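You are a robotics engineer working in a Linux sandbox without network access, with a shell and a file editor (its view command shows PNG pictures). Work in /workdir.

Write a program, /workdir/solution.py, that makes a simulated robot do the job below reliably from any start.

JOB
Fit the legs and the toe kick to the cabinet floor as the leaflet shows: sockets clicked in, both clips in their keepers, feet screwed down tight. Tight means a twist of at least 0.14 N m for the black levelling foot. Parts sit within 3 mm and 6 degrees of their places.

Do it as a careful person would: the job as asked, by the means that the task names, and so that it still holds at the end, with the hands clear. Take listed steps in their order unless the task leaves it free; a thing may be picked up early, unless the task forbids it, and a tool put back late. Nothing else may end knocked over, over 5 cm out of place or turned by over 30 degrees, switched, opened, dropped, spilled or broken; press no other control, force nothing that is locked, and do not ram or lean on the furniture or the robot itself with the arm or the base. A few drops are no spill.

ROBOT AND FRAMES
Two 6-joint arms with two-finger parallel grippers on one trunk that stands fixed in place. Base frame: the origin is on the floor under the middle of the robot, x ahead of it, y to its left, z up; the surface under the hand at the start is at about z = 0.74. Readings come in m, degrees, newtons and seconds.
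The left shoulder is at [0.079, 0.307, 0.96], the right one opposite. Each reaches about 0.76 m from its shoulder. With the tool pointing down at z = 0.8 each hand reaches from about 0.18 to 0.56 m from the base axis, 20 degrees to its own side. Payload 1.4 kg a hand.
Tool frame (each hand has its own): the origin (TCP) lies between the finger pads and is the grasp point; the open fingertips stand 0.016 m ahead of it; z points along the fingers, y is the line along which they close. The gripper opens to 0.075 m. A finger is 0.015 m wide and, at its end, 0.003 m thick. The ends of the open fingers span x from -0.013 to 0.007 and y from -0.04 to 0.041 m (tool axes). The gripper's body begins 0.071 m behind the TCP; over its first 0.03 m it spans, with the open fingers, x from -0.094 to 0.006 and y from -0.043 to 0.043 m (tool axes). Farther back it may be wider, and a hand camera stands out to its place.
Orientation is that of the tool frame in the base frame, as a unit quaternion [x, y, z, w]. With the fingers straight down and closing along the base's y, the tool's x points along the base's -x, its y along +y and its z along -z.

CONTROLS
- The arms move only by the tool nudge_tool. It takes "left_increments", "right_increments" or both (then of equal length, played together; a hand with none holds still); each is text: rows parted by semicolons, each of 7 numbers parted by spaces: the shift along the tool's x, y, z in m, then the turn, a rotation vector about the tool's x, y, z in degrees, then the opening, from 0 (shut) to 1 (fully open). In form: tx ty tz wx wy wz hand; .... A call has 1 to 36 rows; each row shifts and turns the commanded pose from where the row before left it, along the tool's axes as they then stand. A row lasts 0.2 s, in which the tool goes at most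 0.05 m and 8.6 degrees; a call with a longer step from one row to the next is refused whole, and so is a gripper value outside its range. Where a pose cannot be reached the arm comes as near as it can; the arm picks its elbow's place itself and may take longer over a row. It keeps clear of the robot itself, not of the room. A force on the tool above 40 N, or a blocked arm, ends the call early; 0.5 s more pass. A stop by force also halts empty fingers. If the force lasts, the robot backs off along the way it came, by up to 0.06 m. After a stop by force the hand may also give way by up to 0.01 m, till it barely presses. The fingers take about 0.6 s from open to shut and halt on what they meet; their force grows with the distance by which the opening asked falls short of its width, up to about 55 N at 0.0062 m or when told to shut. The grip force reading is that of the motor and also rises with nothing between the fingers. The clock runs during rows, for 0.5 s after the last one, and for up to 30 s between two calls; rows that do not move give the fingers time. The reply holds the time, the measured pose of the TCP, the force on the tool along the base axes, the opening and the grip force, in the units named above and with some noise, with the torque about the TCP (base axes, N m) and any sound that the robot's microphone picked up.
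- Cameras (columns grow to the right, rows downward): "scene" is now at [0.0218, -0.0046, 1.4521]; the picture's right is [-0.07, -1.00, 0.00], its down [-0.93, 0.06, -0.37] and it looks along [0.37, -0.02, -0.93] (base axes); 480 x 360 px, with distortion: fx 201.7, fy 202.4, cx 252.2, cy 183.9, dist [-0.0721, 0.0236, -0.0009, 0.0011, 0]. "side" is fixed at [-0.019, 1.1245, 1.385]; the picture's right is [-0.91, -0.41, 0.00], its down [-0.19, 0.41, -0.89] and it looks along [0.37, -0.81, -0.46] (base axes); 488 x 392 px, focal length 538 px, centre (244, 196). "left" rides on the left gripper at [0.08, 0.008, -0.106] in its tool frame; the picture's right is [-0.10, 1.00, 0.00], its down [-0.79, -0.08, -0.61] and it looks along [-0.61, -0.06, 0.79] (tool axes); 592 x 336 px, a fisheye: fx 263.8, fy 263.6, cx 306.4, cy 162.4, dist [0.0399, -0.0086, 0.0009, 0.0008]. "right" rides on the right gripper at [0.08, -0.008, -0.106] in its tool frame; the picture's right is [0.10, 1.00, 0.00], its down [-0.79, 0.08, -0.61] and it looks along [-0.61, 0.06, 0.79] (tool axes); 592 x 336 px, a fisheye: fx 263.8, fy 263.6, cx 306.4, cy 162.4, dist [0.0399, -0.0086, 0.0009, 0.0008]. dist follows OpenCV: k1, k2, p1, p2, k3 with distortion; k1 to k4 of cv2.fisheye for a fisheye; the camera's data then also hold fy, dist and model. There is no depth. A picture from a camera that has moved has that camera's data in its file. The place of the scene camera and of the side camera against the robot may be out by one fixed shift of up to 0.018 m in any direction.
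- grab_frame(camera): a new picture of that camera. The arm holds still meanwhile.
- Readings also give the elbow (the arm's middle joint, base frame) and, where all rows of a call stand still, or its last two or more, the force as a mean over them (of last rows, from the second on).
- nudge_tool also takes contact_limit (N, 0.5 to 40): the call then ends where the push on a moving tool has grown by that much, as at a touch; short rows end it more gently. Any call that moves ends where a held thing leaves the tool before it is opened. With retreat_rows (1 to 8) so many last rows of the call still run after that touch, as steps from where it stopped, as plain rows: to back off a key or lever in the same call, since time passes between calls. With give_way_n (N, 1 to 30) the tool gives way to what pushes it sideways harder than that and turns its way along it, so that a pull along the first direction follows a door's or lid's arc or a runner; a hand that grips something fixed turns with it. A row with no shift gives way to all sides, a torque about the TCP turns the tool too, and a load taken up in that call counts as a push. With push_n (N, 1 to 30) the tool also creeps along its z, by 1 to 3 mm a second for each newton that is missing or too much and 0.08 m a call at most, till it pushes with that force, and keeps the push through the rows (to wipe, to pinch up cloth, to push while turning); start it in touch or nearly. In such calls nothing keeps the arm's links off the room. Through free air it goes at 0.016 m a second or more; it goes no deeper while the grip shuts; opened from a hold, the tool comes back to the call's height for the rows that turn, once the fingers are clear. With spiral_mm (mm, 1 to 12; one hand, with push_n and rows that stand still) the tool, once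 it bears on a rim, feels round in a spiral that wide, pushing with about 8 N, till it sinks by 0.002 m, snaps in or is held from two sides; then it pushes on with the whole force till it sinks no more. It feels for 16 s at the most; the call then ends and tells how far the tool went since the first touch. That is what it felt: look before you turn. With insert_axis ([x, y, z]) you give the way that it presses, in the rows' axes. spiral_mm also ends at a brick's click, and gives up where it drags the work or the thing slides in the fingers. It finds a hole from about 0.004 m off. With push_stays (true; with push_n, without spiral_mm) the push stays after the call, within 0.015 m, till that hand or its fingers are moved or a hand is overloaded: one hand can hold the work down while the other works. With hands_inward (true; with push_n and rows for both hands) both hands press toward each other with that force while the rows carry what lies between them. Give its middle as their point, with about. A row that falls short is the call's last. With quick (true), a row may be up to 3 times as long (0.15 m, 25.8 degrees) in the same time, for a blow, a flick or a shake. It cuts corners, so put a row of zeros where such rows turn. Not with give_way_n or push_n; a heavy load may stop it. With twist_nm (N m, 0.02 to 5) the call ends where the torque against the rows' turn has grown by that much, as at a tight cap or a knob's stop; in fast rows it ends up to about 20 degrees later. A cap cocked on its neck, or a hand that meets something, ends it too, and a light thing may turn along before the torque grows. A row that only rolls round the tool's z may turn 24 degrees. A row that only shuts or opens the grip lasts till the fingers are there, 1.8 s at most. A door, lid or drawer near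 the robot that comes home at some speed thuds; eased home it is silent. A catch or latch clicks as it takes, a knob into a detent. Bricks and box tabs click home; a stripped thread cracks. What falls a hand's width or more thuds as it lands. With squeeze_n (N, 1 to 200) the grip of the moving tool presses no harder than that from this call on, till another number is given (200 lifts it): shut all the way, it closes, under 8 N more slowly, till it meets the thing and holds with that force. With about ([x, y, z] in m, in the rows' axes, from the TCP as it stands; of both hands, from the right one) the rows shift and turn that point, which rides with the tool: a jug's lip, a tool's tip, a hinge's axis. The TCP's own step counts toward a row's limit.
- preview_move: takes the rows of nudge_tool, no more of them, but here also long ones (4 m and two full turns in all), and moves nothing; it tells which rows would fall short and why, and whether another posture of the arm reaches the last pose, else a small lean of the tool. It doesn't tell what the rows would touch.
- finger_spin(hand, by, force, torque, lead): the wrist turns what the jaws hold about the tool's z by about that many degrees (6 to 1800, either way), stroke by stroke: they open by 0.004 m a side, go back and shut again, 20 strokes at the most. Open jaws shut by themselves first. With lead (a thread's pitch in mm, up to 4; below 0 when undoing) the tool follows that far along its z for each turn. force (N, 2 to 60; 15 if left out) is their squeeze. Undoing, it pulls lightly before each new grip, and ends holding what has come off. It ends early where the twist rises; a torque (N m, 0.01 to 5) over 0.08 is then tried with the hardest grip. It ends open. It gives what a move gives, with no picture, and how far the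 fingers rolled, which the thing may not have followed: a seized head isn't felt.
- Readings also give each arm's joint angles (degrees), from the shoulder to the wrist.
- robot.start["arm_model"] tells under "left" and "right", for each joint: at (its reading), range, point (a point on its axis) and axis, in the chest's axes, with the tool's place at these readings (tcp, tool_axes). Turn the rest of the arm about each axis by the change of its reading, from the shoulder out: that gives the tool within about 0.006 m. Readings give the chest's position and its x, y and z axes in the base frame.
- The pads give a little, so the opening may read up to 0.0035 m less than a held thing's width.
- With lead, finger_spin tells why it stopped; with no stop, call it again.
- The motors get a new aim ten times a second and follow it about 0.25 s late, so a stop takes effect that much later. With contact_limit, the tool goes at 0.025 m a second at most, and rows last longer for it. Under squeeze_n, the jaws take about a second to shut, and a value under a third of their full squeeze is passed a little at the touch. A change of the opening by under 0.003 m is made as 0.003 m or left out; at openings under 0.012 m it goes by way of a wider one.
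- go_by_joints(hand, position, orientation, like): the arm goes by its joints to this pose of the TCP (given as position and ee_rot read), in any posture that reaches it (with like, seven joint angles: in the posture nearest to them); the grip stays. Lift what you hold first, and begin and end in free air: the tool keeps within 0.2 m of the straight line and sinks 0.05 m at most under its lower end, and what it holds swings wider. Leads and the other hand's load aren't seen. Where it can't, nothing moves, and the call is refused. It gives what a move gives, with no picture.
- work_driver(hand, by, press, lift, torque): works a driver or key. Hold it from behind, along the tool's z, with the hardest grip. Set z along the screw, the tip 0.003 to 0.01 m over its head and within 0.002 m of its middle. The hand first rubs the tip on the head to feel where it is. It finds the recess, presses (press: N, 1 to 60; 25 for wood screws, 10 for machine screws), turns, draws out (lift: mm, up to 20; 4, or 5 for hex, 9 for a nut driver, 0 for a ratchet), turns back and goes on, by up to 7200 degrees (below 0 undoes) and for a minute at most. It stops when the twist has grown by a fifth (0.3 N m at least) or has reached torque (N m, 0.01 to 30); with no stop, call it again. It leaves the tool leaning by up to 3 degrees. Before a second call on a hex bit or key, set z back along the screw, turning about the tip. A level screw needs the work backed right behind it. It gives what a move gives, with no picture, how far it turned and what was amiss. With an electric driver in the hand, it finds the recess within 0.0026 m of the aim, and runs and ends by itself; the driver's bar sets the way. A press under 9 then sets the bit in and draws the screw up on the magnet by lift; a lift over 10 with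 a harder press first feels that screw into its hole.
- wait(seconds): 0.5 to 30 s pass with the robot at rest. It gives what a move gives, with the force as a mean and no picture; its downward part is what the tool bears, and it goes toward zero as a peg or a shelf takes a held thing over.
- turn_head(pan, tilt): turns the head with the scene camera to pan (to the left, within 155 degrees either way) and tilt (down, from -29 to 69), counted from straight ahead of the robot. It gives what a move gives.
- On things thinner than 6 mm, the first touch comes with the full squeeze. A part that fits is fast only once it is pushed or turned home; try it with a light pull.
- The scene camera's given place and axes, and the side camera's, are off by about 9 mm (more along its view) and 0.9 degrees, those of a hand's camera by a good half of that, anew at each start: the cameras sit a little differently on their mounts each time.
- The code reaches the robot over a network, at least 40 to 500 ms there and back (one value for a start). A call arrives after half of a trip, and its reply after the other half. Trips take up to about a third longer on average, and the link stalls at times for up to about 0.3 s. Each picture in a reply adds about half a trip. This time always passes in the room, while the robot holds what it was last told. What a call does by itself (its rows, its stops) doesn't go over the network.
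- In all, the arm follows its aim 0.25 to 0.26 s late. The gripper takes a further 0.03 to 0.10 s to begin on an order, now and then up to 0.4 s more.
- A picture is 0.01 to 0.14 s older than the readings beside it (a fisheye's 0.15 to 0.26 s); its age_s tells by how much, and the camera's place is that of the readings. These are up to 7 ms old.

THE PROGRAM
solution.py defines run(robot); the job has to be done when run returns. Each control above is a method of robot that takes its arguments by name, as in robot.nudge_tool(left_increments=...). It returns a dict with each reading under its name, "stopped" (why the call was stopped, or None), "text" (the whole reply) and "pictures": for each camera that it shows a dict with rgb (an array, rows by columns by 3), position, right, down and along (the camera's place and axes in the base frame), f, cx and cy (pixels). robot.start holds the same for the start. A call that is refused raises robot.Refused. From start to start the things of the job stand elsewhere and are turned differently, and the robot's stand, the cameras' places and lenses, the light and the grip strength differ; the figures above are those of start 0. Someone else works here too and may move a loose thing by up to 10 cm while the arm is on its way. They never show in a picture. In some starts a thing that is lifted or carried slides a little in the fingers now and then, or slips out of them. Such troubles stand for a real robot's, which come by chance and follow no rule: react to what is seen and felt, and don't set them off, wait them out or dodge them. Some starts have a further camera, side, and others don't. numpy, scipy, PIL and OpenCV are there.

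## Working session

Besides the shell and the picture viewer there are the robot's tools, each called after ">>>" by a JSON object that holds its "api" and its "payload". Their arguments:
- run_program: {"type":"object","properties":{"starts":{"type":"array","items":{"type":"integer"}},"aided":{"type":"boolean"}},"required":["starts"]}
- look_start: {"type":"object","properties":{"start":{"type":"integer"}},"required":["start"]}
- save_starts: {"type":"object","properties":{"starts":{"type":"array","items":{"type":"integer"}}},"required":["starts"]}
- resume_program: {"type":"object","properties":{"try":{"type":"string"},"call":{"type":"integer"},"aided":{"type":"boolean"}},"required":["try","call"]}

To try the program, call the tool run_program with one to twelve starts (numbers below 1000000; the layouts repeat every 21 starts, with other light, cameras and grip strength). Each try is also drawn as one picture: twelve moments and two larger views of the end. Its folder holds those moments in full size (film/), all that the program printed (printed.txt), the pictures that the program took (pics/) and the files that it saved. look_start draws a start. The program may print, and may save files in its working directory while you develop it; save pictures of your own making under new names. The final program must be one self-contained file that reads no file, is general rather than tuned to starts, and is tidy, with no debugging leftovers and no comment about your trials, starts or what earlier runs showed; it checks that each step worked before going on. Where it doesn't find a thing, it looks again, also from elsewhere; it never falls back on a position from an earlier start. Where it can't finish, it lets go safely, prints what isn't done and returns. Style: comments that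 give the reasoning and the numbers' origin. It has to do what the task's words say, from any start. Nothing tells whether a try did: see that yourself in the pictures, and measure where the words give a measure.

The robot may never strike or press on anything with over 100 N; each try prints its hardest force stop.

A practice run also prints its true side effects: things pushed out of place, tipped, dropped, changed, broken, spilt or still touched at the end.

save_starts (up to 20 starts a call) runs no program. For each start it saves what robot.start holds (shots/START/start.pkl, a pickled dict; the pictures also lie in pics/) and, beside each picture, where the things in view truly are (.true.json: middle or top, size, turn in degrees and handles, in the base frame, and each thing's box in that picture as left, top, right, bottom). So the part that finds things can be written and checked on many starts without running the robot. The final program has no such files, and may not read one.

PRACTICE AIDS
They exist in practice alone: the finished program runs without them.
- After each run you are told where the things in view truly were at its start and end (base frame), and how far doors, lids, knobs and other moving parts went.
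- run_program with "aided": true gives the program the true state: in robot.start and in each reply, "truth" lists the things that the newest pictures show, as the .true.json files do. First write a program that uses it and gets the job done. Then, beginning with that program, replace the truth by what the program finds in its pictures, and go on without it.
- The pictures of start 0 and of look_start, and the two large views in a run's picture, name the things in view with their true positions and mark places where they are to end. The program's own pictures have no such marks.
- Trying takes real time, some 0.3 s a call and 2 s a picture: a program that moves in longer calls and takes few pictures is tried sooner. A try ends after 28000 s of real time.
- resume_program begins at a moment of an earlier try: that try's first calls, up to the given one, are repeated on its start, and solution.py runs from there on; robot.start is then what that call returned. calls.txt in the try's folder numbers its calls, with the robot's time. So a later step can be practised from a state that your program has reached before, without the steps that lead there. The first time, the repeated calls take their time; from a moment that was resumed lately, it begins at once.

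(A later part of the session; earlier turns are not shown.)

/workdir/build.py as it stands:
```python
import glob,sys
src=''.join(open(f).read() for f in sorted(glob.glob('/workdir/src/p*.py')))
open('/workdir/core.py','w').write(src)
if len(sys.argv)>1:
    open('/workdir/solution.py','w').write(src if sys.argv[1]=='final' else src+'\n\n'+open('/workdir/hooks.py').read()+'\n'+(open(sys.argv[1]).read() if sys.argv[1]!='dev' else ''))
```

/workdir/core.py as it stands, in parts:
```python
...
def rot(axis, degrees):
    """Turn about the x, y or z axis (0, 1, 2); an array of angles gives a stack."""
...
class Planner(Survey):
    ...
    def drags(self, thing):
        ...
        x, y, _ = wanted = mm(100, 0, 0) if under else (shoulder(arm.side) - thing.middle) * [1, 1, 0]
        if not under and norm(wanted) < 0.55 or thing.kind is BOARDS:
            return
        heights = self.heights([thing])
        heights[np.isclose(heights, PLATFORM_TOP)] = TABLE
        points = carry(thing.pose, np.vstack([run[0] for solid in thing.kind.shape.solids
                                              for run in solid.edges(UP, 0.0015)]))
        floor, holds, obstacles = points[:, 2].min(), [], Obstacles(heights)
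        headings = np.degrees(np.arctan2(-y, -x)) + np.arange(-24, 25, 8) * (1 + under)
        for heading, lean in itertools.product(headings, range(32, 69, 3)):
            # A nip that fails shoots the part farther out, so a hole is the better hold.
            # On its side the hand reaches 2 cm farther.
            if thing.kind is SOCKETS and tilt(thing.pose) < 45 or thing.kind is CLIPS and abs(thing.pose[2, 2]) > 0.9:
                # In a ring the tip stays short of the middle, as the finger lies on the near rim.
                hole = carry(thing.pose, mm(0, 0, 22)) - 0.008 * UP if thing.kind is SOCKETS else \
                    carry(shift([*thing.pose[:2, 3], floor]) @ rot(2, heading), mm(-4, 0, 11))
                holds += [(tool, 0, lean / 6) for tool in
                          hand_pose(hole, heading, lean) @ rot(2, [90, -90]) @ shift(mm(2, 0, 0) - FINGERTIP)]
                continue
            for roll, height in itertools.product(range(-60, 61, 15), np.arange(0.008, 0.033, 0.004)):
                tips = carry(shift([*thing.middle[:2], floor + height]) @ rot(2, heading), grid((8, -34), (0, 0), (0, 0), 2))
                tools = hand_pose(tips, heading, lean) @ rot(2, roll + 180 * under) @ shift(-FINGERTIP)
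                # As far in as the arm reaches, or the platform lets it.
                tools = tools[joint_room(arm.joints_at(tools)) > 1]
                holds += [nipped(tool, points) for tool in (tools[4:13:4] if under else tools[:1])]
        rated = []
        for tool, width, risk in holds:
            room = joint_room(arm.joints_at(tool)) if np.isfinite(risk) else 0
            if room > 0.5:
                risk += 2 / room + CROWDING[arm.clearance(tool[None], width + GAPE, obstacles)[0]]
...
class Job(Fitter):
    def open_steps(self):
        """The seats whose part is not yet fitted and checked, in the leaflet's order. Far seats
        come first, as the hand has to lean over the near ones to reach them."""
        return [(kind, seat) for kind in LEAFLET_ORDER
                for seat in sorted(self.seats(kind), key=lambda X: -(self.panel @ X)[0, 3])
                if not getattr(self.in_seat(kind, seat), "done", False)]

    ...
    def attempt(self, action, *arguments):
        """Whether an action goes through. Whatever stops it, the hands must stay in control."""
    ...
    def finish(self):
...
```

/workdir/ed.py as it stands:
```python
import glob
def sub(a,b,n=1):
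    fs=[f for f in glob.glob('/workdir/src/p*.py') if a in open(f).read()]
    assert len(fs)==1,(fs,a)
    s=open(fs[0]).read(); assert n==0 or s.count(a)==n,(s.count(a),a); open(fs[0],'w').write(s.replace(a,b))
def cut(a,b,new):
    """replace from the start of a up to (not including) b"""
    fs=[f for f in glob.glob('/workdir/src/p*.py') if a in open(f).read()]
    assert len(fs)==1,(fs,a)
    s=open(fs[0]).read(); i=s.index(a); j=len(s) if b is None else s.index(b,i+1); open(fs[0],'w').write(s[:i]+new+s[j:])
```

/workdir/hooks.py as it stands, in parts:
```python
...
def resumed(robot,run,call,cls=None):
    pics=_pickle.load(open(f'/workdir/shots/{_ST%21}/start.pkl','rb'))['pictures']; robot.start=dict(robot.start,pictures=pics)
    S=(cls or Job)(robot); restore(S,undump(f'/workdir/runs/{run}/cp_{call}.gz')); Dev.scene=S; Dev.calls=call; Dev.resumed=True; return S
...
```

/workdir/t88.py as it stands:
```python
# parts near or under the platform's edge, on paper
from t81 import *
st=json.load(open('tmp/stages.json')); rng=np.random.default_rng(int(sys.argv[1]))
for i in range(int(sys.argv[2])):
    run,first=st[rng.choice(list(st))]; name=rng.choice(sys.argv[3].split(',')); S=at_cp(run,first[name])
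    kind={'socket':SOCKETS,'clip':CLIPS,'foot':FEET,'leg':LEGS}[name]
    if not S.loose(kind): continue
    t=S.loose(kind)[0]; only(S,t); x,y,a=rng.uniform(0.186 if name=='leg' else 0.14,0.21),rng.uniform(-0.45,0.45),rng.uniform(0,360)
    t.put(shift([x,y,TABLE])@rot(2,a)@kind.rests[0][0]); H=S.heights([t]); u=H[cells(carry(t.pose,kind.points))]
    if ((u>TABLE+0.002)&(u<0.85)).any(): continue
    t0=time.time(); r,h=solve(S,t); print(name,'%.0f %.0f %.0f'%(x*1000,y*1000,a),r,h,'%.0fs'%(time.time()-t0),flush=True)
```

```bash
cd /workdir && python3 - <<'E'
from ed import *
cut('''        headings = np.degrees(np.arctan2(-y, -x))''','''            # A nip that fails''','''        # Toward the robot the hand leans backward, to either side as the wrist allows.
        fan, leans, half_turn = (56, range(17, 57, 3), 180) if under else (24, range(32, 69, 3), 0)
        for heading, lean in itertools.product(np.degrees(np.arctan2(-y, -x)) + np.linspace(-fan, fan, 7), leans):
''')
sub('rot(2, roll + 180 * under)','rot(2, roll + half_turn)')
E
python3 build.py; 
(OMP_NUM_THREADS=1 timeout 500 python3 t88.py 0 30 foot > tmp/a0.txt 2>&1 & OMP_NUM_THREADS=1 timeout 500 python3 t88.py 1 110 clip,socket > tmp/a1.txt 2>&1; wait); for f in tmp/a0.txt tmp/a1.txt; do grep -c " ok " $f; grep -v " ok " $f; done
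cat > e9.py <<'E'
@guarded
def run(robot):
    S=resumed(robot,'072_start208',193); S.panel_start=S.panel
    for _ in range(3):
        if S.attempt(S.step,*S.open_steps()[0]): break
        S.attempt(S.recover)
    S.finish()
E
python3 build.py e9.py; sed -n 193p runs/072_start208/calls.txt
```

```text
23
foot 140 322 12 FAIL ['no foot can be taken'] 5s
foot 161 -70 10 FAIL ['no foot can be taken'] 4s
foot 165 64 116 FAIL ['no foot can be taken'] 4s
foot 164 -98 320 FAIL ['no foot can be taken'] 5s
foot 144 -147 54 FAIL ['no foot can be taken'] 5s
foot 141 327 353 FAIL ['no foot can be taken'] 5s
91
socket 142 228 194 FAIL ['stage leg', 'stage toe kick', 'no socket can be taken'] 2s
socket 157 242 76 FAIL ['stage foot', 'stage toe kick', 'no socket can be taken'] 2s
socket 144 293 59 FAIL ['no socket can be taken'] 0s
socket 144 -366 347 FAIL ['no socket can be taken'] 0s
clip 146 119 222 FAIL ['no clip can be taken'] 0s
socket 144 -103 202 FAIL ['no socket can be taken'] 0s
clip 184 -1 13 FAIL ['no clip can be taken'] 0s
socket 144 295 293 FAIL ['stage foot', 'no socket can be taken'] 0s
socket 143 -367 76 FAIL ['stage leg', 'no socket can be taken'] 0s
193 393.4 s grab_frame
```

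```bash
cd /workdir && python3 - <<'E'
from ed import *
sub('''        fan, leans, half_turn = (56, range(17, 57, 3), 180) if under else (24, range(32, 69, 3), 0)
        for heading, lean in itertools.product(np.degrees(np.arctan2(-y, -x)) + np.linspace(-fan, fan, 7), leans):
''','''        fan, least, half_turn = (48, 20, 180) if under else (24, 32, 0)
        headings = np.degrees(np.arctan2(-y, -x)) + np.linspace(-fan, fan, 7)
        for heading, lean in itertools.product(headings, range(least, 69, 3)):
''')
E
python3 build.py e9.py
```

```text
(no output)
```

>>> {"api": "resume_program", "payload": {"try": "072_start208", "call": 193, "aided": false}}

```text
start 208: the program ran to its end; ended at 474 s after 41 calls; force stops 0; side effects: none; picture: runs/076_start208/film.png
truly, at the start (base frame, m): cabinet floor panel middle [0.414, -0.046, 0.749], turned -90.0 degrees; grey cabinet leg middle [0.442, 0.24, 0.779], turned -31.0 degrees; grey cabinet leg middle [0.655, 0.257, 0.779], turned 145.0 degrees; grey cabinet leg middle [0.408, -0.43, 0.779], turned -70.0 degrees; grey cabinet leg middle [0.3, -0.491, 0.779], turned -155.0 degrees; blue toe kick clip middle [0.578, 0.042, 0.75], turned -10.0 degrees; blue toe kick clip middle [0.518, -0.528, 0.75], turned 68.0 degrees; brown toe kick board middle [0.23, 0.058, 0.782], turned -91.0 degrees; black leg socket middle [0.253, -0.406, 0.756], turned 101.0 degrees; black levelling foot middle [0.193, 0.315, 0.755], turned 105.0 degrees; black leg socket middle [0.209, -0.204, 0.756], turned -45.0 degrees; black levelling foot middle [0.516, 0.222, 0.755], turned -78.0 degrees; black leg socket middle [0.624, -0.374, 0.756], turned 52.0 degrees; black levelling foot middle [0.606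, 0.389, 0.755], turned -119.0 degrees; black leg socket middle [0.497, -0.411, 0.756], turned 141.0 degrees; black levelling foot middle [0.386, 0.41, 0.755], turned -64.0 degrees
truly, at the end (base frame, m): cabinet floor panel middle [0.414, -0.046, 0.749], turned -90.0 degrees; grey cabinet leg middle [0.442, 0.24, 0.779], turned -31.0 degrees; grey cabinet leg middle [0.655, 0.257, 0.779], turned 145.0 degrees; grey cabinet leg middle [0.408, -0.43, 0.779], turned -70.0 degrees; grey cabinet leg middle [0.3, -0.491, 0.779], turned -155.0 degrees; blue toe kick clip middle [0.578, 0.042, 0.75], turned -10.0 degrees; blue toe kick clip middle [0.518, -0.528, 0.75], turned 68.0 degrees; brown toe kick board middle [0.381, 0.467, 0.782], turned 16.0 degrees; black leg socket middle [0.494, -0.176, 0.764], turned 90.0 degrees; black levelling foot middle [0.193, 0.315, 0.755], turned 105.0 degrees; black leg socket middle [0.368, 0.083, 0.764], turned -90.0 degrees; black levelling foot middle [0.516, 0.222, 0.755], turned -78.0 degrees; black leg socket middle [0.493, 0.084, 0.764], turned 90.0 degrees; black levelling foot middle [0.606, 0.389, 0.755], turned -119.0 degrees; black leg socket middle [0.369, -0.177, 0.764], turned 90.0 degrees; black levelling foot middle [0.386, 0.41, 0.755], turned -64.0 degrees
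Not done: the leg at [0.1 0.1] m from the panel's middle.
Not done: the leg at [-0.1  0.1] m from the panel's middle.
Not done: the leg at [ 0.1 -0. ] m from the panel's middle.
Not done: the leg at [-0.1 -0. ] m from the panel's middle.
Not done: the toe kick at [ 0.  -0.1] m from the panel's middle.
Not done: the clip at [ 0.1 -0. ] m from the panel's middle.
Not done: the clip at [-0.1 -0. ] m from the panel's middle.
Not done: the foot at [0.1 0.1] m from the panel's middle.
Not done: the foot at [-0.1  0.1] m from the panel's middle.
Not done: the foot at [ 0.1 -0. ] m from the panel's middle.
Not done: the foot at [-0.1 -0. ] m from the panel's middle.
```

```bash
cd /workdir && python3 lint.py 130; python3 build.py dev; rm -rf src_076; cp -r src src_076; df -h /workdir | tail -1
```

```text
unbound []
unused ['_']
no such attr []
long [] lines 2823
/dev/vda        252G  9.6G   72G  12% /
```

>>> {"api": "run_program", "payload": {"starts": [218,219,220,221,222,223,224,225], "aided": false}}

```text
start 218: the program ran to its end; ended at 2090 s after 937 calls; force stops 0; side effects: none; picture: runs/077_start218/film.png
truly, at the start (base frame, m): cabinet floor panel middle [0.403, 0.046, 0.749], turned -87.0 degrees; grey cabinet leg middle [0.653, 0.304, 0.779], turned 82.0 degrees; grey cabinet leg middle [0.483, 0.287, 0.779], turned 0.0 degrees; grey cabinet leg middle [0.315, -0.308, 0.779], turned -42.0 degrees; grey cabinet leg middle [0.583, -0.434, 0.779], turned -74.0 degrees; blue toe kick clip middle [0.476, 0.552, 0.75], turned -121.0 degrees; blue toe kick clip middle [0.653, -0.281, 0.75], turned -158.0 degrees; brown toe kick board middle [0.207, 0.035, 0.782], turned 92.0 degrees; black leg socket middle [0.344, -0.399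, 0.756], turned -43.0 degrees; black levelling foot middle [0.408, 0.413, 0.76], turned -31.0 degrees; black leg socket middle [0.38, -0.235, 0.759], turned -90.0 degrees; black levelling foot middle [0.565, 0.298, 0.755], turned 109.0 degrees; black leg socket middle [0.235, -0.357, 0.756], turned -167.0 degrees; black levelling foot middle [0.293, 0.301, 0.755], turned -144.0 degrees; black leg socket middle [0.493, -0.409, 0.756], turned 3.0 degrees; black levelling foot middle [0.581, 0.148, 0.755], turned 26.0 degrees
truly, at the end (base frame, m): cabinet floor panel middle [0.403, 0.046, 0.749], turned -87.0 degrees; grey cabinet leg middle [0.352, 0.174, 0.803], turned 4.0 degrees; grey cabinet leg middle [0.477, 0.179, 0.803], turned 3.0 degrees; grey cabinet leg middle [0.489, -0.08, 0.803], turned 3.0 degrees; grey cabinet leg middle [0.364, -0.086, 0.803], turned 3.0 degrees; blue toe kick clip middle [0.353, -0.087, 0.79], turned -87.0 degrees; blue toe kick clip middle [0.341, 0.173, 0.79], turned -88.0 degrees; brown toe kick board middle [0.308, 0.041, 0.8], turned -88.0 degrees; black leg socket middle [0.476, 0.179, 0.764], turned -87.0 degrees; black levelling foot middle [0.477, 0.179, 0.843], turned -74.0 degrees; black leg socket middle [0.489, -0.08, 0.764], turned -87.0 degrees; black levelling foot middle [0.489, -0.08, 0.843], turned 67.0 degrees; black leg socket middle [0.352, 0.174, 0.764], turned 93.0 degrees; black levelling foot middle [0.364, -0.086, 0.843], turned -140.0 degrees; black leg socket middle [0.364, -0.086, 0.764], turned 93.0 degrees; black levelling foot middle [0.352, 0.174, 0.843], turned 30.0 degrees

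start 219: the program ran to its end; ended at 2347 s after 1144 calls; force stops 0; side effects: none; picture: runs/077_start219/film.png
truly, at the start (base frame, m): cabinet floor panel middle [0.489, -0.064, 0.749], turned -93.0 degrees; grey cabinet leg middle [0.296, 0.422, 0.779], turned 70.0 degrees; grey cabinet leg middle [0.627, 0.233, 0.779], turned 75.0 degrees; grey cabinet leg middle [0.722, -0.457, 0.779], turned -126.0 degrees; grey cabinet leg middle [0.629, -0.391, 0.779], turned 84.0 degrees; blue toe kick clip middle [0.44, 0.215, 0.75], turned -2.0 degrees; blue toe kick clip middle [0.464, -0.461, 0.75], turned -7.0 degrees; brown toe kick board middle [0.288, -0.013, 0.782], turned -95.0 degrees; black leg socket middle [0.342, -0.317, 0.756], turned -136.0 degrees; black levelling foot middle [0.468, 0.313, 0.76], turned 44.0 degrees; black leg socket middle [0.48, -0.335, 0.759], turned -90.0 degrees; black levelling foot middle [0.318, 0.241, 0.755], turned 116.0 degrees; black leg socket middle [0.314, -0.474, 0.756], turned -92.0 degrees; black levelling foot middle [0.513, 0.448, 0.755], turned 165.0 degrees; black leg socket middle [0.493, -0.578, 0.756], turned -17.0 degrees; black levelling foot middle [0.726, 0.293, 0.755], turned 103.0 degrees
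truly, at the end (base frame, m): cabinet floor panel middle [0.489, -0.064, 0.749], turned -93.0 degrees; grey cabinet leg middle [0.45, 0.068, 0.803], turned -3.0 degrees; grey cabinet leg middle [0.575, 0.062, 0.803], turned 88.0 degrees; grey cabinet leg middle [0.437, -0.192, 0.803], turned -94.0 degrees; grey cabinet leg middle [0.562, -0.198, 0.803], turned 87.0 degrees; blue toe kick clip middle [0.439, 0.068, 0.79], turned -93.0 degrees; blue toe kick clip middle [0.426, -0.191, 0.79], turned -93.0 degrees; brown toe kick board middle [0.395, -0.06, 0.8], turned -93.0 degrees; black leg socket middle [0.575, 0.062, 0.764], turned 87.0 degrees; black levelling foot middle [0.45, 0.068, 0.843], turned -3.0 degrees; black leg socket middle [0.562, -0.198, 0.764], turned -93.0 degrees; black levelling foot middle [0.562, -0.198, 0.843], turned 53.0 degrees; black leg socket middle [0.437, -0.192, 0.764], turned -93.0 degrees; black levelling foot middle [0.575, 0.062, 0.843], turned 116.0 degrees; black leg socket middle [0.45, 0.068, 0.764], turned 87.0 degrees; black levelling foot middle [0.437, -0.192, 0.843], turned -83.0 degrees
Setback: the socket slipped out of the fingers.

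start 220: the program ran to its end; ended at 2690 s after 1337 calls; force stops 0; side effects: none; picture: runs/077_start220/film.png
truly, at the start (base frame, m): cabinet floor panel middle [0.508, 0.037, 0.749], turned -94.0 degrees; grey cabinet leg middle [0.275, 0.303, 0.779], turned -87.0 degrees; grey cabinet leg middle [0.543, 0.533, 0.779], turned 93.0 degrees; grey cabinet leg middle [0.353, -0.387, 0.779], turned 34.0 degrees; grey cabinet leg middle [0.333, -0.296, 0.779], turned 0.0 degrees; blue toe kick clip middle [0.627, 0.299, 0.75], turned 28.0 degrees; blue toe kick clip middle [0.523, -0.354, 0.75], turned -127.0 degrees; brown toe kick board middle [0.332, 0.145, 0.782], turned -92.0 degrees; black leg socket middle [0.288, -0.197, 0.756], turned -89.0 degrees; black levelling foot middle [0.436, 0.51, 0.755], turned 25.0 degrees; black leg socket middle [0.48, -0.235, 0.759], turned -90.0 degrees; black levelling foot middle [0.713, 0.307, 0.755], turned -102.0 degrees; black leg socket middle [0.692, -0.328, 0.756], turned -88.0 degrees; black levelling foot middle [0.418, 0.292, 0.755], turned 43.0 degrees; black leg socket middle [0.605, -0.491, 0.756], turned 31.0 degrees; black levelling foot middle [0.56, 0.371, 0.757], turned 108.0 degrees
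truly, at the end (base frame, m): cabinet floor panel middle [0.508, 0.037, 0.749], turned -94.0 degrees; grey cabinet leg middle [0.472, 0.17, 0.803], turned -94.0 degrees; grey cabinet leg middle [0.597, 0.161, 0.803], turned 86.0 degrees; grey cabinet leg middle [0.578, -0.098, 0.803], turned 86.0 degrees; grey cabinet leg middle [0.454, -0.089, 0.803], turned -4.0 degrees; blue toe kick clip middle [0.461, 0.171, 0.79], turned -93.0 degrees; blue toe kick clip middle [0.443, -0.088, 0.79], turned -93.0 degrees; brown toe kick board middle [0.414, 0.043, 0.8], turned -94.0 degrees; black leg socket middle [0.472, 0.17, 0.764], turned -94.0 degrees; black levelling foot middle [0.597, 0.161, 0.843], turned -10.0 degrees; black leg socket middle [0.597, 0.161, 0.764], turned 86.0 degrees; black levelling foot middle [0.454, -0.089, 0.843], turned 119.0 degrees; black leg socket middle [0.454, -0.089, 0.764], turned -94.0 degrees; black levelling foot middle [0.578, -0.098, 0.843], turned -96.0 degrees; black leg socket middle [0.578, -0.098, 0.764], turned 86.0 degrees; black levelling foot middle [0.472, 0.17, 0.843], turned 155.0 degrees
Setback: the foot slipped out of the fingers.

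start 221: the program ran to its end; ended at 2251 s after 1016 calls; force stops 0; side effects: none; picture: runs/077_start221/film.png
truly, at the start (base frame, m): cabinet floor panel middle [0.418, 0.02, 0.749], turned -91.0 degrees; grey cabinet leg middle [0.684, 0.317, 0.779], turned 95.0 degrees; grey cabinet leg middle [0.266, 0.292, 0.779], turned -11.0 degrees; grey cabinet leg middle [0.459, -0.325, 0.779], turned 124.0 degrees; grey cabinet leg middle [0.59, -0.11, 0.779], turned -173.0 degrees; blue toe kick clip middle [0.495, 0.297, 0.75], turned -88.0 degrees; blue toe kick clip middle [0.618, -0.453, 0.75], turned -19.0 degrees; brown toe kick board middle [0.237, 0.033, 0.782], turned 95.0 degrees; black leg socket middle [0.3, -0.235, 0.759], turned -90.0 degrees; black levelling foot middle [0.313, 0.536, 0.755], turned -102.0 degrees; black leg socket middle [0.217, -0.215, 0.756], turned -108.0 degrees; black levelling foot middle [0.408, 0.515, 0.755], turned 155.0 degrees; black leg socket middle [0.629, -0.307, 0.756], turned -134.0 degrees; black levelling foot middle [0.593, 0.25, 0.755], turned -179.0 degrees; black leg socket middle [0.37, -0.487, 0.756], turned -57.0 degrees; black levelling foot middle [0.621, 0.445, 0.755], turned 97.0 degrees
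truly, at the end (base frame, m): cabinet floor panel middle [0.418, 0.02, 0.749], turned -91.0 degrees; grey cabinet leg middle [0.371, -0.109, 0.803], turned 89.0 degrees; grey cabinet leg middle [0.5, 0.149, 0.803], turned -1.0 degrees; grey cabinet leg middle [0.496, -0.111, 0.803], turned 179.0 degrees; grey cabinet leg middle [0.375, 0.151, 0.803], turned -93.0 degrees; blue toe kick clip middle [0.364, 0.151, 0.79], turned -90.0 degrees; blue toe kick clip middle [0.36, -0.109, 0.79], turned -91.0 degrees; brown toe kick board middle [0.324, 0.022, 0.8], turned -90.0 degrees; black leg socket middle [0.5, 0.149, 0.764], turned -91.0 degrees; black levelling foot middle [0.5, 0.149, 0.843], turned -73.0 degrees; black leg socket middle [0.371, -0.109, 0.764], turned -91.0 degrees; black levelling foot middle [0.375, 0.151, 0.843], turned 92.0 degrees; black leg socket middle [0.375, 0.151, 0.764], turned -91.0 degrees; black levelling foot middle [0.496, -0.111, 0.843], turned -45.0 degrees; black leg socket middle [0.496, -0.111, 0.764], turned -91.0 degrees; black levelling foot middle [0.371, -0.109, 0.843], turned 36.0 degrees

start 222: the program ran to its end; ended at 2320 s after 1041 calls; force stops 0; side effects: none; picture: runs/077_start222/film.png
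truly, at the start (base frame, m): cabinet floor panel middle [0.452, -0.064, 0.749], turned 89.0 degrees; grey cabinet leg middle [0.659, 0.19, 0.779], turned 58.0 degrees; grey cabinet leg middle [0.64, 0.266, 0.779], turned 106.0 degrees; grey cabinet leg middle [0.38, -0.443, 0.779], turned -179.0 degrees; grey cabinet leg middle [0.496, -0.445, 0.779], turned 159.0 degrees; blue toe kick clip middle [0.366, 0.201, 0.75], turned -98.0 degrees; blue toe kick clip middle [0.294, -0.498, 0.75], turned -109.0 degrees; brown toe kick board middle [0.256, -0.012, 0.782], turned -96.0 degrees; black leg socket middle [0.243, -0.257, 0.756], turned -161.0 degrees; black levelling foot middle [0.506, 0.213, 0.755], turned 32.0 degrees; black leg socket middle [0.416, -0.542, 0.756], turned -30.0 degrees; black levelling foot middle [0.237, 0.225, 0.755], turned 71.0 degrees; black leg socket middle [0.571, -0.546, 0.756], turned 0.0 degrees; black levelling foot middle [0.309, 0.438, 0.755], turned 121.0 degrees; black leg socket middle [0.635, -0.364, 0.756], turned 127.0 degrees; black levelling foot middle [0.508, 0.419, 0.755], turned 126.0 degrees
truly, at the end (base frame, m): cabinet floor panel middle [0.452, -0.064, 0.749], turned 89.0 degrees; grey cabinet leg middle [0.37, -0.192, 0.803], turned -1.0 degrees; grey cabinet leg middle [0.499, 0.066, 0.803], turned 89.0 degrees; grey cabinet leg middle [0.495, -0.194, 0.803], turned 180.0 degrees; grey cabinet leg middle [0.373, 0.068, 0.803], turned -92.0 degrees; blue toe kick clip middle [0.509, 0.065, 0.79], turned 88.0 degrees; blue toe kick clip middle [0.506, -0.195, 0.79], turned 87.0 degrees; brown toe kick board middle [0.545, -0.066, 0.8], turned 89.0 degrees; black leg socket middle [0.495, -0.194, 0.764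], turned -91.0 degrees; black levelling foot middle [0.499, 0.066, 0.843], turned 2.0 degrees; black leg socket middle [0.499, 0.066, 0.764], turned -91.0 degrees; black levelling foot middle [0.495, -0.194, 0.843], turned 7.0 degrees; black leg socket middle [0.374, 0.068, 0.764], turned 89.0 degrees; black levelling foot middle [0.373, 0.068, 0.843], turned 60.0 degrees; black leg socket middle [0.37, -0.192, 0.764], turned 89.0 degrees; black levelling foot middle [0.37, -0.192, 0.843], turned 49.0 degrees
Setback: the socket slipped out of the fingers.
Setback: as the leg sits in the fingers, it cannot be fitted.
Setback: the foot slipped out of the fingers.

start 223: the program ran to its end; ended at 2653 s after 1344 calls; force stops 0; side effects: none; picture: runs/077_start223/film.png
truly, at the start (base frame, m): cabinet floor panel middle [0.519, 0.038, 0.749], turned -92.0 degrees; grey cabinet leg middle [0.701, 0.109, 0.779], turned -44.0 degrees; grey cabinet leg middle [0.455, 0.277, 0.779], turned 101.0 degrees; grey cabinet leg middle [0.302, -0.113, 0.779], turned 120.0 degrees; grey cabinet leg middle [0.478, -0.425, 0.779], turned -69.0 degrees; blue toe kick clip middle [0.532, 0.324, 0.75], turned -22.0 degrees; blue toe kick clip middle [0.569, -0.458, 0.75], turned -22.0 degrees; brown toe kick board middle [0.308, 0.133, 0.782], turned -94.0 degrees; black leg socket middle [0.382, -0.353, 0.756], turned -138.0 degrees; black levelling foot middle [0.407, 0.514, 0.755], turned -73.0 degrees; black leg socket middle [0.502, -0.345, 0.756], turned -33.0 degrees; black levelling foot middle [0.514, 0.49, 0.755], turned 76.0 degrees; black leg socket middle [0.694, -0.119, 0.756], turned -67.0 degrees; black levelling foot middle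 [0.378, 0.281, 0.755], turned 176.0 degrees; black leg socket middle [0.763, -0.252, 0.756], turned -4.0 degrees; black levelling foot middle [0.679, 0.341, 0.755], turned -70.0 degrees
truly, at the end (base frame, m): cabinet floor panel middle [0.518, 0.038, 0.749], turned -92.0 degrees; grey cabinet leg middle [0.47, -0.091, 0.803], turned -91.0 degrees; grey cabinet leg middle [0.602, 0.166, 0.803], turned 89.0 degrees; grey cabinet leg middle [0.477, 0.169, 0.803], turned 179.0 degrees; grey cabinet leg middle [0.595, -0.094, 0.803], turned -1.0 degrees; blue toe kick clip middle [0.466, 0.17, 0.79], turned -91.0 degrees; blue toe kick clip middle [0.459, -0.09, 0.79], turned -91.0 degrees; brown toe kick board middle [0.425, 0.04, 0.8], turned -91.0 degrees; black leg socket middle [0.595, -0.094, 0.764], turned -91.0 degrees; black levelling foot middle [0.595, -0.094, 0.843], turned 166.0 degrees; black leg socket middle [0.602, 0.166, 0.764], turned -92.0 degrees; black levelling foot middle [0.602, 0.166, 0.843], turned -17.0 degrees; black leg socket middle [0.477, 0.169, 0.764], turned 88.0 degrees; black levelling foot middle [0.477, 0.169, 0.843], turned 115.0 degrees; black leg socket middle [0.47, -0.091, 0.764], turned -92.0 degrees; black levelling foot middle [0.47, -0.091, 0.843], turned -177.0 degrees

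start 224: the program ran to its end; ended at 3044 s after 1284 calls; force stops 0; side effects: none; picture: runs/077_start224/film.png
truly, at the start (base frame, m): cabinet floor panel middle [0.525, 0.102, 0.749], turned 85.0 degrees; grey cabinet leg middle [0.599, 0.424, 0.779], turned -3.0 degrees; grey cabinet leg middle [0.626, 0.346, 0.779], turned -67.0 degrees; grey cabinet leg middle [0.312, -0.148, 0.779], turned 110.0 degrees; grey cabinet leg middle [0.491, -0.349, 0.779], turned 51.0 degrees; blue toe kick clip middle [0.804, 0.373, 0.75], turned 98.0 degrees; blue toe kick clip middle [0.698, -0.261, 0.75], turned 129.0 degrees; brown toe kick board middle [0.319, 0.113, 0.782], turned -84.0 degrees; black leg socket middle [0.406, -0.33, 0.756], turned -36.0 degrees; black levelling foot middle [0.386, 0.352, 0.755], turned 163.0 degrees; black leg socket middle [0.781, -0.167, 0.756], turned -1.0 degrees; black levelling foot middle [0.557, 0.572, 0.755], turned 68.0 degrees; black leg socket middle [0.557, -0.393, 0.756], turned 94.0 degrees; black levelling foot middle [0.532, 0.367, 0.755], turned -141.0 degrees; black leg socket middle [0.596, -0.258, 0.758], turned 94.0 degrees; black levelling foot middle [0.406, 0.578, 0.755], turned 65.0 degrees
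truly, at the end (base frame, m): cabinet floor panel middle [0.497, 0.104, 0.749], turned 84.0 degrees; grey cabinet leg middle [0.43, 0.241, 0.803], turned -6.0 degrees; grey cabinet leg middle [0.403, -0.017, 0.803], turned -96.0 degrees; grey cabinet leg middle [0.554, 0.228, 0.803], turned 174.0 degrees; grey cabinet leg middle [0.527, -0.03, 0.803], turned -6.0 degrees; blue toe kick clip middle [0.538, -0.031, 0.79], turned 84.0 degrees; blue toe kick clip middle [0.564, 0.227, 0.79], turned 83.0 degrees; brown toe kick board middle [0.588, 0.094, 0.8], turned 84.0 degrees; black leg socket middle [0.555, 0.228, 0.764], turned 84.0 degrees; black levelling foot middle [0.43, 0.241, 0.843], turned 97.0 degrees; black leg socket middle [0.404, -0.017, 0.764], turned -96.0 degrees; black levelling foot middle [0.403, -0.017, 0.843], turned -14.0 degrees; black leg socket middle [0.43, 0.241, 0.764], turned -96.0 degrees; black levelling foot middle [0.527, -0.03, 0.843], turned 168.0 degrees; black leg socket middle [0.528, -0.03, 0.764], turned 84.0 degrees; black levelling foot middle [0.554, 0.228, 0.843], turned 13.0 degrees

start 225: the program ran to its end; ended at 2162 s after 986 calls; force stops 0; side effects: none; picture: runs/077_start225/film.png
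truly, at the start (base frame, m): cabinet floor panel middle [0.458, 0.022, 0.749], turned -94.0 degrees; grey cabinet leg middle [0.528, 0.326, 0.779], turned -11.0 degrees; grey cabinet leg middle [0.258, 0.303, 0.779], turned 81.0 degrees; grey cabinet leg middle [0.63, -0.233, 0.779], turned 66.0 degrees; grey cabinet leg middle [0.262, -0.215, 0.779], turned 78.0 degrees; blue toe kick clip middle [0.449, 0.527, 0.75], turned -50.0 degrees; blue toe kick clip middle [0.569, -0.35, 0.75], turned 166.0 degrees; brown toe kick board middle [0.269, 0.045, 0.782], turned -98.0 degrees; black leg socket middle [0.437, -0.349, 0.756], turned 36.0 degrees; black levelling foot middle [0.344, 0.514, 0.755], turned -122.0 degrees; black leg socket middle [0.276, -0.345, 0.756], turned -84.0 degrees; black levelling foot middle [0.419, 0.295, 0.755], turned 76.0 degrees; black leg socket middle [0.641, -0.024, 0.756], turned 77.0 degrees; black levelling foot middle [0.678, 0.304, 0.755], turned 118.0 degrees; black leg socket middle [0.658, -0.354, 0.756], turned -126.0 degrees; black levelling foot middle [0.642, 0.204, 0.755], turned 100.0 degrees
truly, at the end (base frame, m): cabinet floor panel middle [0.458, 0.022, 0.749], turned -94.0 degrees; grey cabinet leg middle [0.548, 0.146, 0.803], turned -3.0 degrees; grey cabinet leg middle [0.423, 0.155, 0.803], turned -4.0 degrees; grey cabinet leg middle [0.404, -0.105, 0.803], turned 86.0 degrees; grey cabinet leg middle [0.529, -0.114, 0.803], turned 86.0 degrees; blue toe kick clip middle [0.412, 0.155, 0.79], turned -94.0 degrees; blue toe kick clip middle [0.393, -0.104, 0.79], turned -94.0 degrees; brown toe kick board middle [0.364, 0.029, 0.8], turned -94.0 degrees; black leg socket middle [0.547, 0.146, 0.764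], turned -94.0 degrees; black levelling foot middle [0.529, -0.114, 0.843], turned -142.0 degrees; black leg socket middle [0.423, 0.155, 0.764], turned 86.0 degrees; black levelling foot middle [0.548, 0.146, 0.843], turned 57.0 degrees; black leg socket middle [0.404, -0.104, 0.764], turned -94.0 degrees; black levelling foot middle [0.404, -0.105, 0.843], turned 70.0 degrees; black leg socket middle [0.529, -0.113, 0.764], turned -94.0 degrees; black levelling foot middle [0.423, 0.155, 0.843], turned 78.0 degrees
```

```bash
cd /workdir && cat src/p1_geometry.py src/p2_shapes.py
```

```text
"""Fit sockets, legs, toe kick, clips and feet to a cabinet floor panel.

The joints are soft and their readings are off by degrees, while the fits leave a millimetre or
two. So every pose that matters is measured in a hand camera, by laying the outline of a solid
model on the picture: the part before it is taken, the part in the fingers, and its seat. The
panel, whose holes make a good target, calibrates arms and cameras as the work goes on.

Lengths are in metres, angles in degrees (twists: radians), poses are 4 x 4 matrices.
"""
import contextlib
import copy
import itertools
import re

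import cv2
import numpy as np
from scipy.spatial import ConvexHull, cKDTree
from scipy.spatial.transform import Rotation

cv2.setNumThreads(1)

TABLE = 0.74
UP = np.array([0.0, 0.0, 1.0])
LEVEL = np.eye(4)


class Trouble(Exception):
    """A step went wrong; the message says what was seen or felt."""


# ---------------------------------------------------------------------------------- geometry

def mm(*values):
    return np.array(values, float) / 1000


def norm(v):
    return np.linalg.norm(v, axis=-1)


def unit(v):
    return v / (norm(v)[..., None] + 1e-12)


def shift(p):
    p = np.asarray(p, float)
    M = np.tile(np.eye(4), p.shape[:-1] + (1, 1))
    M[..., :3, 3] = p
    return M


def rot(axis, degrees):
    """Turn about the x, y or z axis (0, 1, 2); an array of angles gives a stack."""
    a = np.radians(degrees)
    i, j = (axis + 1) % 3, (axis + 2) % 3
    M = np.tile(np.eye(4), np.shape(a) + (1, 1))
    M[..., i, i] = M[..., j, j] = np.cos(a)
    M[..., j, i] = np.sin(a)
    M[..., i, j] = -np.sin(a)
    return M


def inverse(M):
    N = np.array(M)
    N[..., :3, :3] = np.swapaxes(M[..., :3, :3], -1, -2)
    N[..., :3, 3] = -(N[..., :3, :3] @ M[..., :3, 3:])[..., 0]
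    return N


def carry(M, points):
    """Points of frame M in M's parent frame; a stack of poses gives a stack of clouds."""
    moved = np.asarray(points) @ np.swapaxes(M[..., :3, :3], -1, -2)
    return moved + (M[:3, 3] if M.ndim == 2 else M[..., None, :3, 3])


def twist(d):
    """The pose of a small motion: three shifts, then a rotation vector."""
    M = shift(d[:3])
    M[:3, :3] = cv2.Rodrigues(np.array(d[3:], float))[0]
    return M


def untwist(M):
    return np.r_[M[:3, 3], Rotation.from_matrix(M[:3, :3]).as_rotvec()]


def gap(A, B):
    """Distance and angle between two poses."""
    d = untwist(inverse(A) @ B)
    return norm(d[:3]), np.degrees(norm(d[3:]))


def between(A, B, count):
    """Poses on the straight way from A to B, without A."""
    d = untwist(inverse(A) @ B)
    return [A @ twist(d * k / count) for k in range(1, count + 1)]


def spread(millimetres, degrees):
    """Covariance of a twist from its standard deviations."""
    return np.diag(np.r_[np.broadcast_to(millimetres, 3) / 1000,
                         np.radians(np.broadcast_to(degrees, 3))] ** 2)


def spread_in(cov, X):
    """The covariance of a frame's twist, as that of a body fixed at X in this frame."""
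    N = inverse(X)
    A = np.kron(np.eye(2), N[:3, :3])
    A[:3, 3:] = np.cross(N[:3, 3], N[:3, :3].T).T
    return A @ cov @ A.T


def upright(X):
    """The level frame at X's origin that has the base's axes, seen from X."""
    return inverse(X) @ shift(X[:3, 3])


def tilt(X):
    return np.degrees(np.arccos(np.clip(X[..., 2, 2], -1, 1)))


# -------------------------------------------------------------------------------- kinematics
# Link lengths and ranges are those of robot.start["arm_model"]. The six joints that move are
# counted alike for both arms: azimuth, shoulder, elbow, wrist pitch, wrist yaw and roll.

SIDES = {"left": 1, "right": -1}
UPPER_ARM, FOREARM, WRIST_LINK = 0.264, np.hypot(0.245, 0.06), 0.074
ELBOW_KINK = np.degrees(np.arctan2(0.06, 0.245))
WRIST_TO_TCP = np.array([0.044, 0.0, 0.1663])
# The elbow keeps 10 degrees from straight, where the arm's readings are not to be trusted.
JOINT_LOW = np.array([-148, -88, ELBOW_KINK + 10, -88, -88, -118])
JOINT_HIGH = np.array([148, 118, 175, 88, 88, 118])
DOWN = rot(1, 180)


def shoulder(side):
    return np.array([0.06, 0.3 * side, 0.96])


def hand_pose(point, heading, pitch):
    """Tool at a point, fingers down and then swung up by pitch toward the heading."""
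    return shift(point) @ rot(2, heading) @ rot(1, -np.asarray(pitch)) @ DOWN


def arm_chain(side, q):
    """Elbow, wrist pitch axis, wrist centre and tool pose for joint angles q."""
    q = np.asarray(q, float)
    pitch = 180 - q[..., 1:4].sum(-1)
    a = np.radians(np.stack([q[..., 1], q[..., 1] + q[..., 2] - ELBOW_KINK, 180 - pitch], -1))
    links = np.array([UPPER_ARM, FOREARM, WRIST_LINK])
    out, up = 0.02 + np.cumsum(links * np.sin(a), -1), np.cumsum(links * np.cos(a), -1)
    azimuth = np.radians(q[..., :1])
    points = shoulder(side) + np.stack([out * np.cos(azimuth), out * np.sin(azimuth), up], -1)
    tool = (shift(points[..., 2, :]) @ rot(2, q[..., 0]) @ rot(1, -pitch) @ rot(0, q[..., 4])
            @ rot(2, q[..., 5]) @ DOWN @ shift(WRIST_TO_TCP))
    return points, tool


def tool_at(side, q):
    return arm_chain(side, q)[1]


def joints_for(side, M):
    """Elbow-up joint angles for tool poses; the elbow reads under its range when out of reach."""
    R = M[..., :3, :3]
    w = M[..., :3, 3] - R @ WRIST_TO_TCP - shoulder(side)
    azimuth = np.arctan2(w[..., 1], w[..., 0])
    c, s = np.cos(azimuth)[..., None], np.sin(azimuth)[..., None]
    ahead, across = c * R[..., 0, :] + s * R[..., 1, :], c * R[..., 1, :] - s * R[..., 0, :]
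    pitch = np.arctan2(ahead[..., 2], -R[..., 2, 2])
    out = norm(w[..., :2]) - 0.02 - WRIST_LINK * np.sin(pitch)
    up = w[..., 2] + WRIST_LINK * np.cos(pitch)
    cosine = (out ** 2 + up ** 2 - UPPER_ARM ** 2 - FOREARM ** 2) / (2 * UPPER_ARM * FOREARM)
    bend = np.arccos(np.clip(cosine, -1, 1))
    lift = np.arctan2(out, up) - np.arctan2(FOREARM * np.sin(bend),
                                            UPPER_ARM + FOREARM * np.cos(bend))
    elbow = bend + np.radians(ELBOW_KINK) - np.maximum(cosine - 1, 0)
    return np.degrees(np.stack([azimuth, lift, elbow, np.pi - pitch - lift - elbow,
                                np.arcsin(np.clip(across[..., 2], -1, 1)),
                                np.arctan2(-across[..., 0], across[..., 1])], -1))


def joint_room(q):
    """Degrees to the nearest end of a range. The last degrees of the elbow add no reach,
    so they count less."""
    room = np.minimum(q - JOINT_LOW, JOINT_HIGH - q)
    return (room * [1, 1, 0.4, 1, 1, 1]).min(-1)


def jacobian(side, q, point):
    """Shift of a point of the tool and turn of the tool (base axes) for a radian of each joint."""
    M = tool_at(side, q)
    moved = tool_at(side, q + np.degrees(1e-5) * np.eye(6))
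    turned = moved[:, :3, :3] @ M[:3, :3].T
    return np.vstack([(carry(moved, [point])[:, 0] - carry(M, point)).T,
                      turned[:, 2, 1], turned[:, 0, 2], turned[:, 1, 0]]) / 1e-5


# ------------------------------------------------------------------------------------ solids
# Each solid can be hit by rays and can list the edges that it shows to an eye.

MAT, WOOD, BLACK, GREY, BLUE, BROWN, WHITE, FINGER = range(8)


def line(a, b, step):
    count = max(1, int(norm(b - a) / step))
    return a + np.outer((np.arange(count) + 0.5) / count, b - a), np.tile(unit(b - a), (count, 1))


def circle(centre, radius, step, u=np.eye(3)[0], v=np.eye(3)[1]):
    a = np.linspace(0, 2 * np.pi, max(12, int(2 * np.pi * radius / step)), endpoint=False)[:, None]
    return centre + radius * (np.cos(a) * u + np.sin(a) * v), np.cos(a) * v - np.sin(a) * u


class Convex:
    def __init__(self, corners, stuff):
        hull = ConvexHull(corners)
        faces = hull.equations
        self.stuff = stuff
        self.planes = faces[np.unique(faces.round(5) + 0.0, axis=0, return_index=True)[1]]
        self.lines = [corners[np.intersect1d(hull.simplices[i], hull.simplices[j])]
                      for i in range(len(faces)) for j in hull.neighbors[i]
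                      if i < j and faces[i, :3] @ faces[j, :3] < 0.97]
        # Points along the edges too, as the fisheye bends long ones.
        self.points = np.vstack([corners] + [line(a, b, 0.03)[0] for a, b in self.lines])

    def hit(self, eye, rays):
        slope = rays @ self.planes[:, :3].T
        slope[np.abs(slope) < 1e-9] = 1e-9
        t = -(self.planes[:, :3] @ eye + self.planes[:, 3]) / slope
        entries = np.where(slope < 0, t, -np.inf)
        entry = entries.max(1)
        struck = (entry > 0) & (entry < np.where(slope > 0, t, np.inf).min(1))
        return np.where(struck, entry, np.inf), self.planes[entries.argmax(1), :3]

    def edges(self, eye, step):
        return [line(a, b, step) for a, b in self.lines]


def box(x, y, z, stuff):
    """A box between pairs of bounds in mm."""
    return Convex(mm(*itertools.product(x, y, z)), stuff)


class Tube:
    """An upright cylinder, perhaps with a bore (mm)."""

    def __init__(self, xy, radius, z, stuff, bore=0):
        self.centre, self.z, self.stuff = mm(*xy, 0), mm(*z), stuff
        self.radius, self.bore = mm(radius, bore)
        self.points = np.vstack([circle(self.centre + h * UP, self.radius, 0.007)[0]
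                                 for h in self.z])

    def hit(self, eye, rays):
        eye = eye - self.centre
        t = (self.z[int(eye[2] > self.z[1])] - eye[2]) / (rays[:, 2] + 1e-12)
        off = norm(eye[:2] + t[:, None] * rays[:, :2])
        t = np.where((t > 0) & (off <= self.radius) & (off >= self.bore), t, np.inf)
        normal = np.tile(np.sign(eye[2] - self.z[1]) * UP, (len(rays), 1))
        a, b = (rays[:, :2] ** 2).sum(1) + 1e-12, rays[:, :2] @ eye[:2]
        for radius, side in ((self.radius, -1), (self.bore, 1))[:1 + (self.bore > 0)]:
            square = b * b - a * (eye[:2] @ eye[:2] - radius ** 2)
            wall = (side * np.sqrt(np.maximum(square, 0)) - b) / a
            p = eye + wall[:, None] * rays
            m = (square > 0) & (wall > 0) & (wall < t) & (p[:, 2] >= self.z[0]) \
                & (p[:, 2] <= self.z[1])
            t[m], normal[m] = wall[m], -side * p[m] * [1, 1, 0] / radius
        return t, normal

    def edges(self, eye, step):
        ends = self.centre + np.outer(self.z, UP)
        if self.z[1] - self.z[0] < 0.001:
            return [circle(ends[1], self.radius, step)]
        found = [circle(end, self.radius, step) for end in ends]
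        if self.bore:
            found += [circle(end, self.bore, step) for end in ends]
        v = (eye - self.centre)[:2]
        if norm(v) > self.radius:
            for a in np.arctan2(v[1], v[0]) + np.array([1, -1]) * np.arccos(self.radius / norm(v)):
                found.append(line(*(ends + self.radius * np.array([np.cos(a), np.sin(a), 0])), step))
        return found


class Ball:
    def __init__(self, centre, radius, stuff):
        self.centre, self.radius, self.stuff = mm(*centre), radius / 1000, stuff
        self.points = self.centre + self.radius * np.vstack([np.eye(3), -np.eye(3)])

    def hit(self, eye, rays):
        eye = eye - self.centre
        b = rays @ eye
        square = b * b - eye @ eye + self.radius ** 2
        t = -b - np.sqrt(np.maximum(square, 0))
        return np.where((square > 0) & (t > 0), t, np.inf), (eye + t[:, None] * rays) / self.radius

    def edges(self, eye, step):
        w = unit(eye - self.centre)
        u = unit(np.cross(w, [0.01, 0.02, 1]))
        return [circle(self.centre, self.radius, step, u, np.cross(w, u))]


class Shape:
    """Solids that belong together. Looks gives how far each colour class speaks for it."""

    def __init__(self, solids, looks):
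        self.solids = solids
        self.looks = np.array([looks.get(k, 0) for k in range(FINGER)], np.float32)
        self.points = np.vstack([s.points for s in solids])
        self.middle = (self.points.min(0) + self.points.max(0)) / 2
        self.radius = norm(self.points - self.middle).max()


def cast(bodies, rays):
    """Distance, stuff, body number and normal of what rays from the origin meet first."""
    depth, normal = np.full(len(rays), 9.0), -rays
    stuff, who = np.full(len(rays), MAT), np.full(len(rays), -1)
    for i, (shape, X) in enumerate(bodies):
        c = carry(X, shape.middle)
        near = np.flatnonzero(c @ c - np.maximum(rays @ c, 0) ** 2 < shape.radius ** 2
                              if c @ c > shape.radius ** 2 else np.ones(len(rays)))
        if len(near):
            eye, local = inverse(X)[:3, 3], rays[near] @ X[:3, :3]
            for solid in shape.solids:
                t, n = solid.hit(eye, local)
                m = t < depth[near]
                j = near[m]
                depth[j], stuff[j], who[j], normal[j] = t[m], solid.stuff, i, n[m] @ X[:3, :3].T
    return depth, stuff, who, normal


# ------------------------------------------------------------------------------------- parts
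# Sizes in mm, measured in close pictures. Origins: the panel's top, the underside of the
# socket's plate, and the lower end of leg, foot, clip and board, each as it is when fitted.

PANEL_THICKNESS = 0.018
SOCKET_PLACES = [(x, y) for y in (80, -45) for x in (-130, 130)]
DARK = {BLACK: 1, BROWN: 0.7, GREY: 0.6}

# The long edge on the toe kick's side has a dark band.
PANEL = Shape([box((-190, 190), (-119.5, 120), (-18, 0), WOOD),
               box((-190, 190), (-120, -119.5), (-18, -0.05), BLACK)]
              + [Tube((x + peg, y), 4.5, (-0.5, 0.05), BLACK)
                 for x, y in SOCKET_PLACES for peg in (-24, 24)], {WOOD: 1})
SOCKET = Shape([box((-34.8, 34.8), (-21.8, 21.8), (0, 4.5), BLACK)]
               + [box(*sides[::order], (4.5, 22), BLACK) for order in (1, -1)
                  for sides in (((-21, 21), (13.2, 21)), ((-21, 21), (-21, -13.2)))]
               + [Tube((x, 0), 4, (-7, 0), BLACK) for x in (-24, 24)]
               + [Ball((x, 0, -7), 4, BLACK) for x in (-24, 24)], DARK)
LEG = Shape([box((-11, 11), (-11, 11), (0, 16), GREY), Tube((0, 0), 15.9, (16, 77.7), GREY, 10.4)],
            {GREY: 1, BLACK: 0.6, WHITE: 0.3})
FOOT = Shape([Tube((0, 0), 9.3, (0, 17.5), BLACK), Tube((0, 0), 23.3, (17.5, 31.3), BLACK)], DARK)
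CLIP = Shape([Tube((0, 0), 21.3, (0, 20), BLUE, 16.5), box((-10.2, 10.2), (-42.8, -18), (15.5, 20), BLUE),
              box((-10.2, 10.2), (-42.8, -38.5), (0, 15.5), BLUE)], {BLUE: 1})
KEEPERS = mm((-130, 14, 0), (130, 14, 0))
# Brown front and top, bare back with a loop, the keeper, for each front leg.
BOARD = Shape([box((-190, 190), (-7.3, 7.8), (0, 84.5), WOOD),
               box((-190, 190), (-7.8, -7.3), (0, 85), BROWN),
               box((-190, 190), (-7.8, 7.8), (84.5, 85), BROWN)]
              + [box(np.add(x, span), y, (18, 32), BLACK) for x in (-130, 130)
                 for span, y in (((-14, 14), (7.8, 10.5)), ((-14, 14), (18, 20.5)),
                                 ((-14, -11.5), (8, 20)), ((11.5, 14), (8, 20)))],
              {BROWN: 1, BLACK: 0.8, WOOD: 1})

# A finger is a wedge: (z, back x, front x, thickness) of its sections, in the tool frame.
FINGER_SECTIONS = [(16.5, 2, 4, 3.4), (12.5, -9.5, 4.4, 3.8), (-13, -26, 7, 6.5),
                   (-45, -47, 10.3, 16), (-57, -62, 11.5, 20), (-66, -92, 12, 21)]


def finger(side, sections):
    rings = [[(x, side * y, z) for x in (back, front) for y in (0, thick)]
             for z, back, front, thick in sections]
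    return [Convex(mm(*itertools.chain(*rings[k:k + 3])), FINGER)
            for k in range(0, len(rings) - 1, 2)]


HAND_LOOKS = {BLACK: 1, GREY: 1, BROWN: 0.7}
FINGERS = {side: Shape(finger(side, FINGER_SECTIONS[:5]), HAND_LOOKS) for side in (1, -1)}
# Wider than the real housing: what lies near its outline is left out of all fits.
HOUSING = Shape([box((-94, 14), (-68, 68), (-130, -53), FINGER)], HAND_LOOKS)


def panel_with(sockets):
    blocks = [Convex(carry(socket.X, solid.points), BLACK) for socket in sockets for solid in SOCKET.solids[:5]]
    return Shape(PANEL.solids + blocks, {WOOD: 1})


def finger_pair(width):
    """Both fingers as one shape, to find the camera's place on its mount."""
    return Shape([Convex(s.points + [0, side * width / 2, 0], FINGER)
                  for side in FINGERS for s in FINGERS[side].solids], HAND_LOOKS)
```

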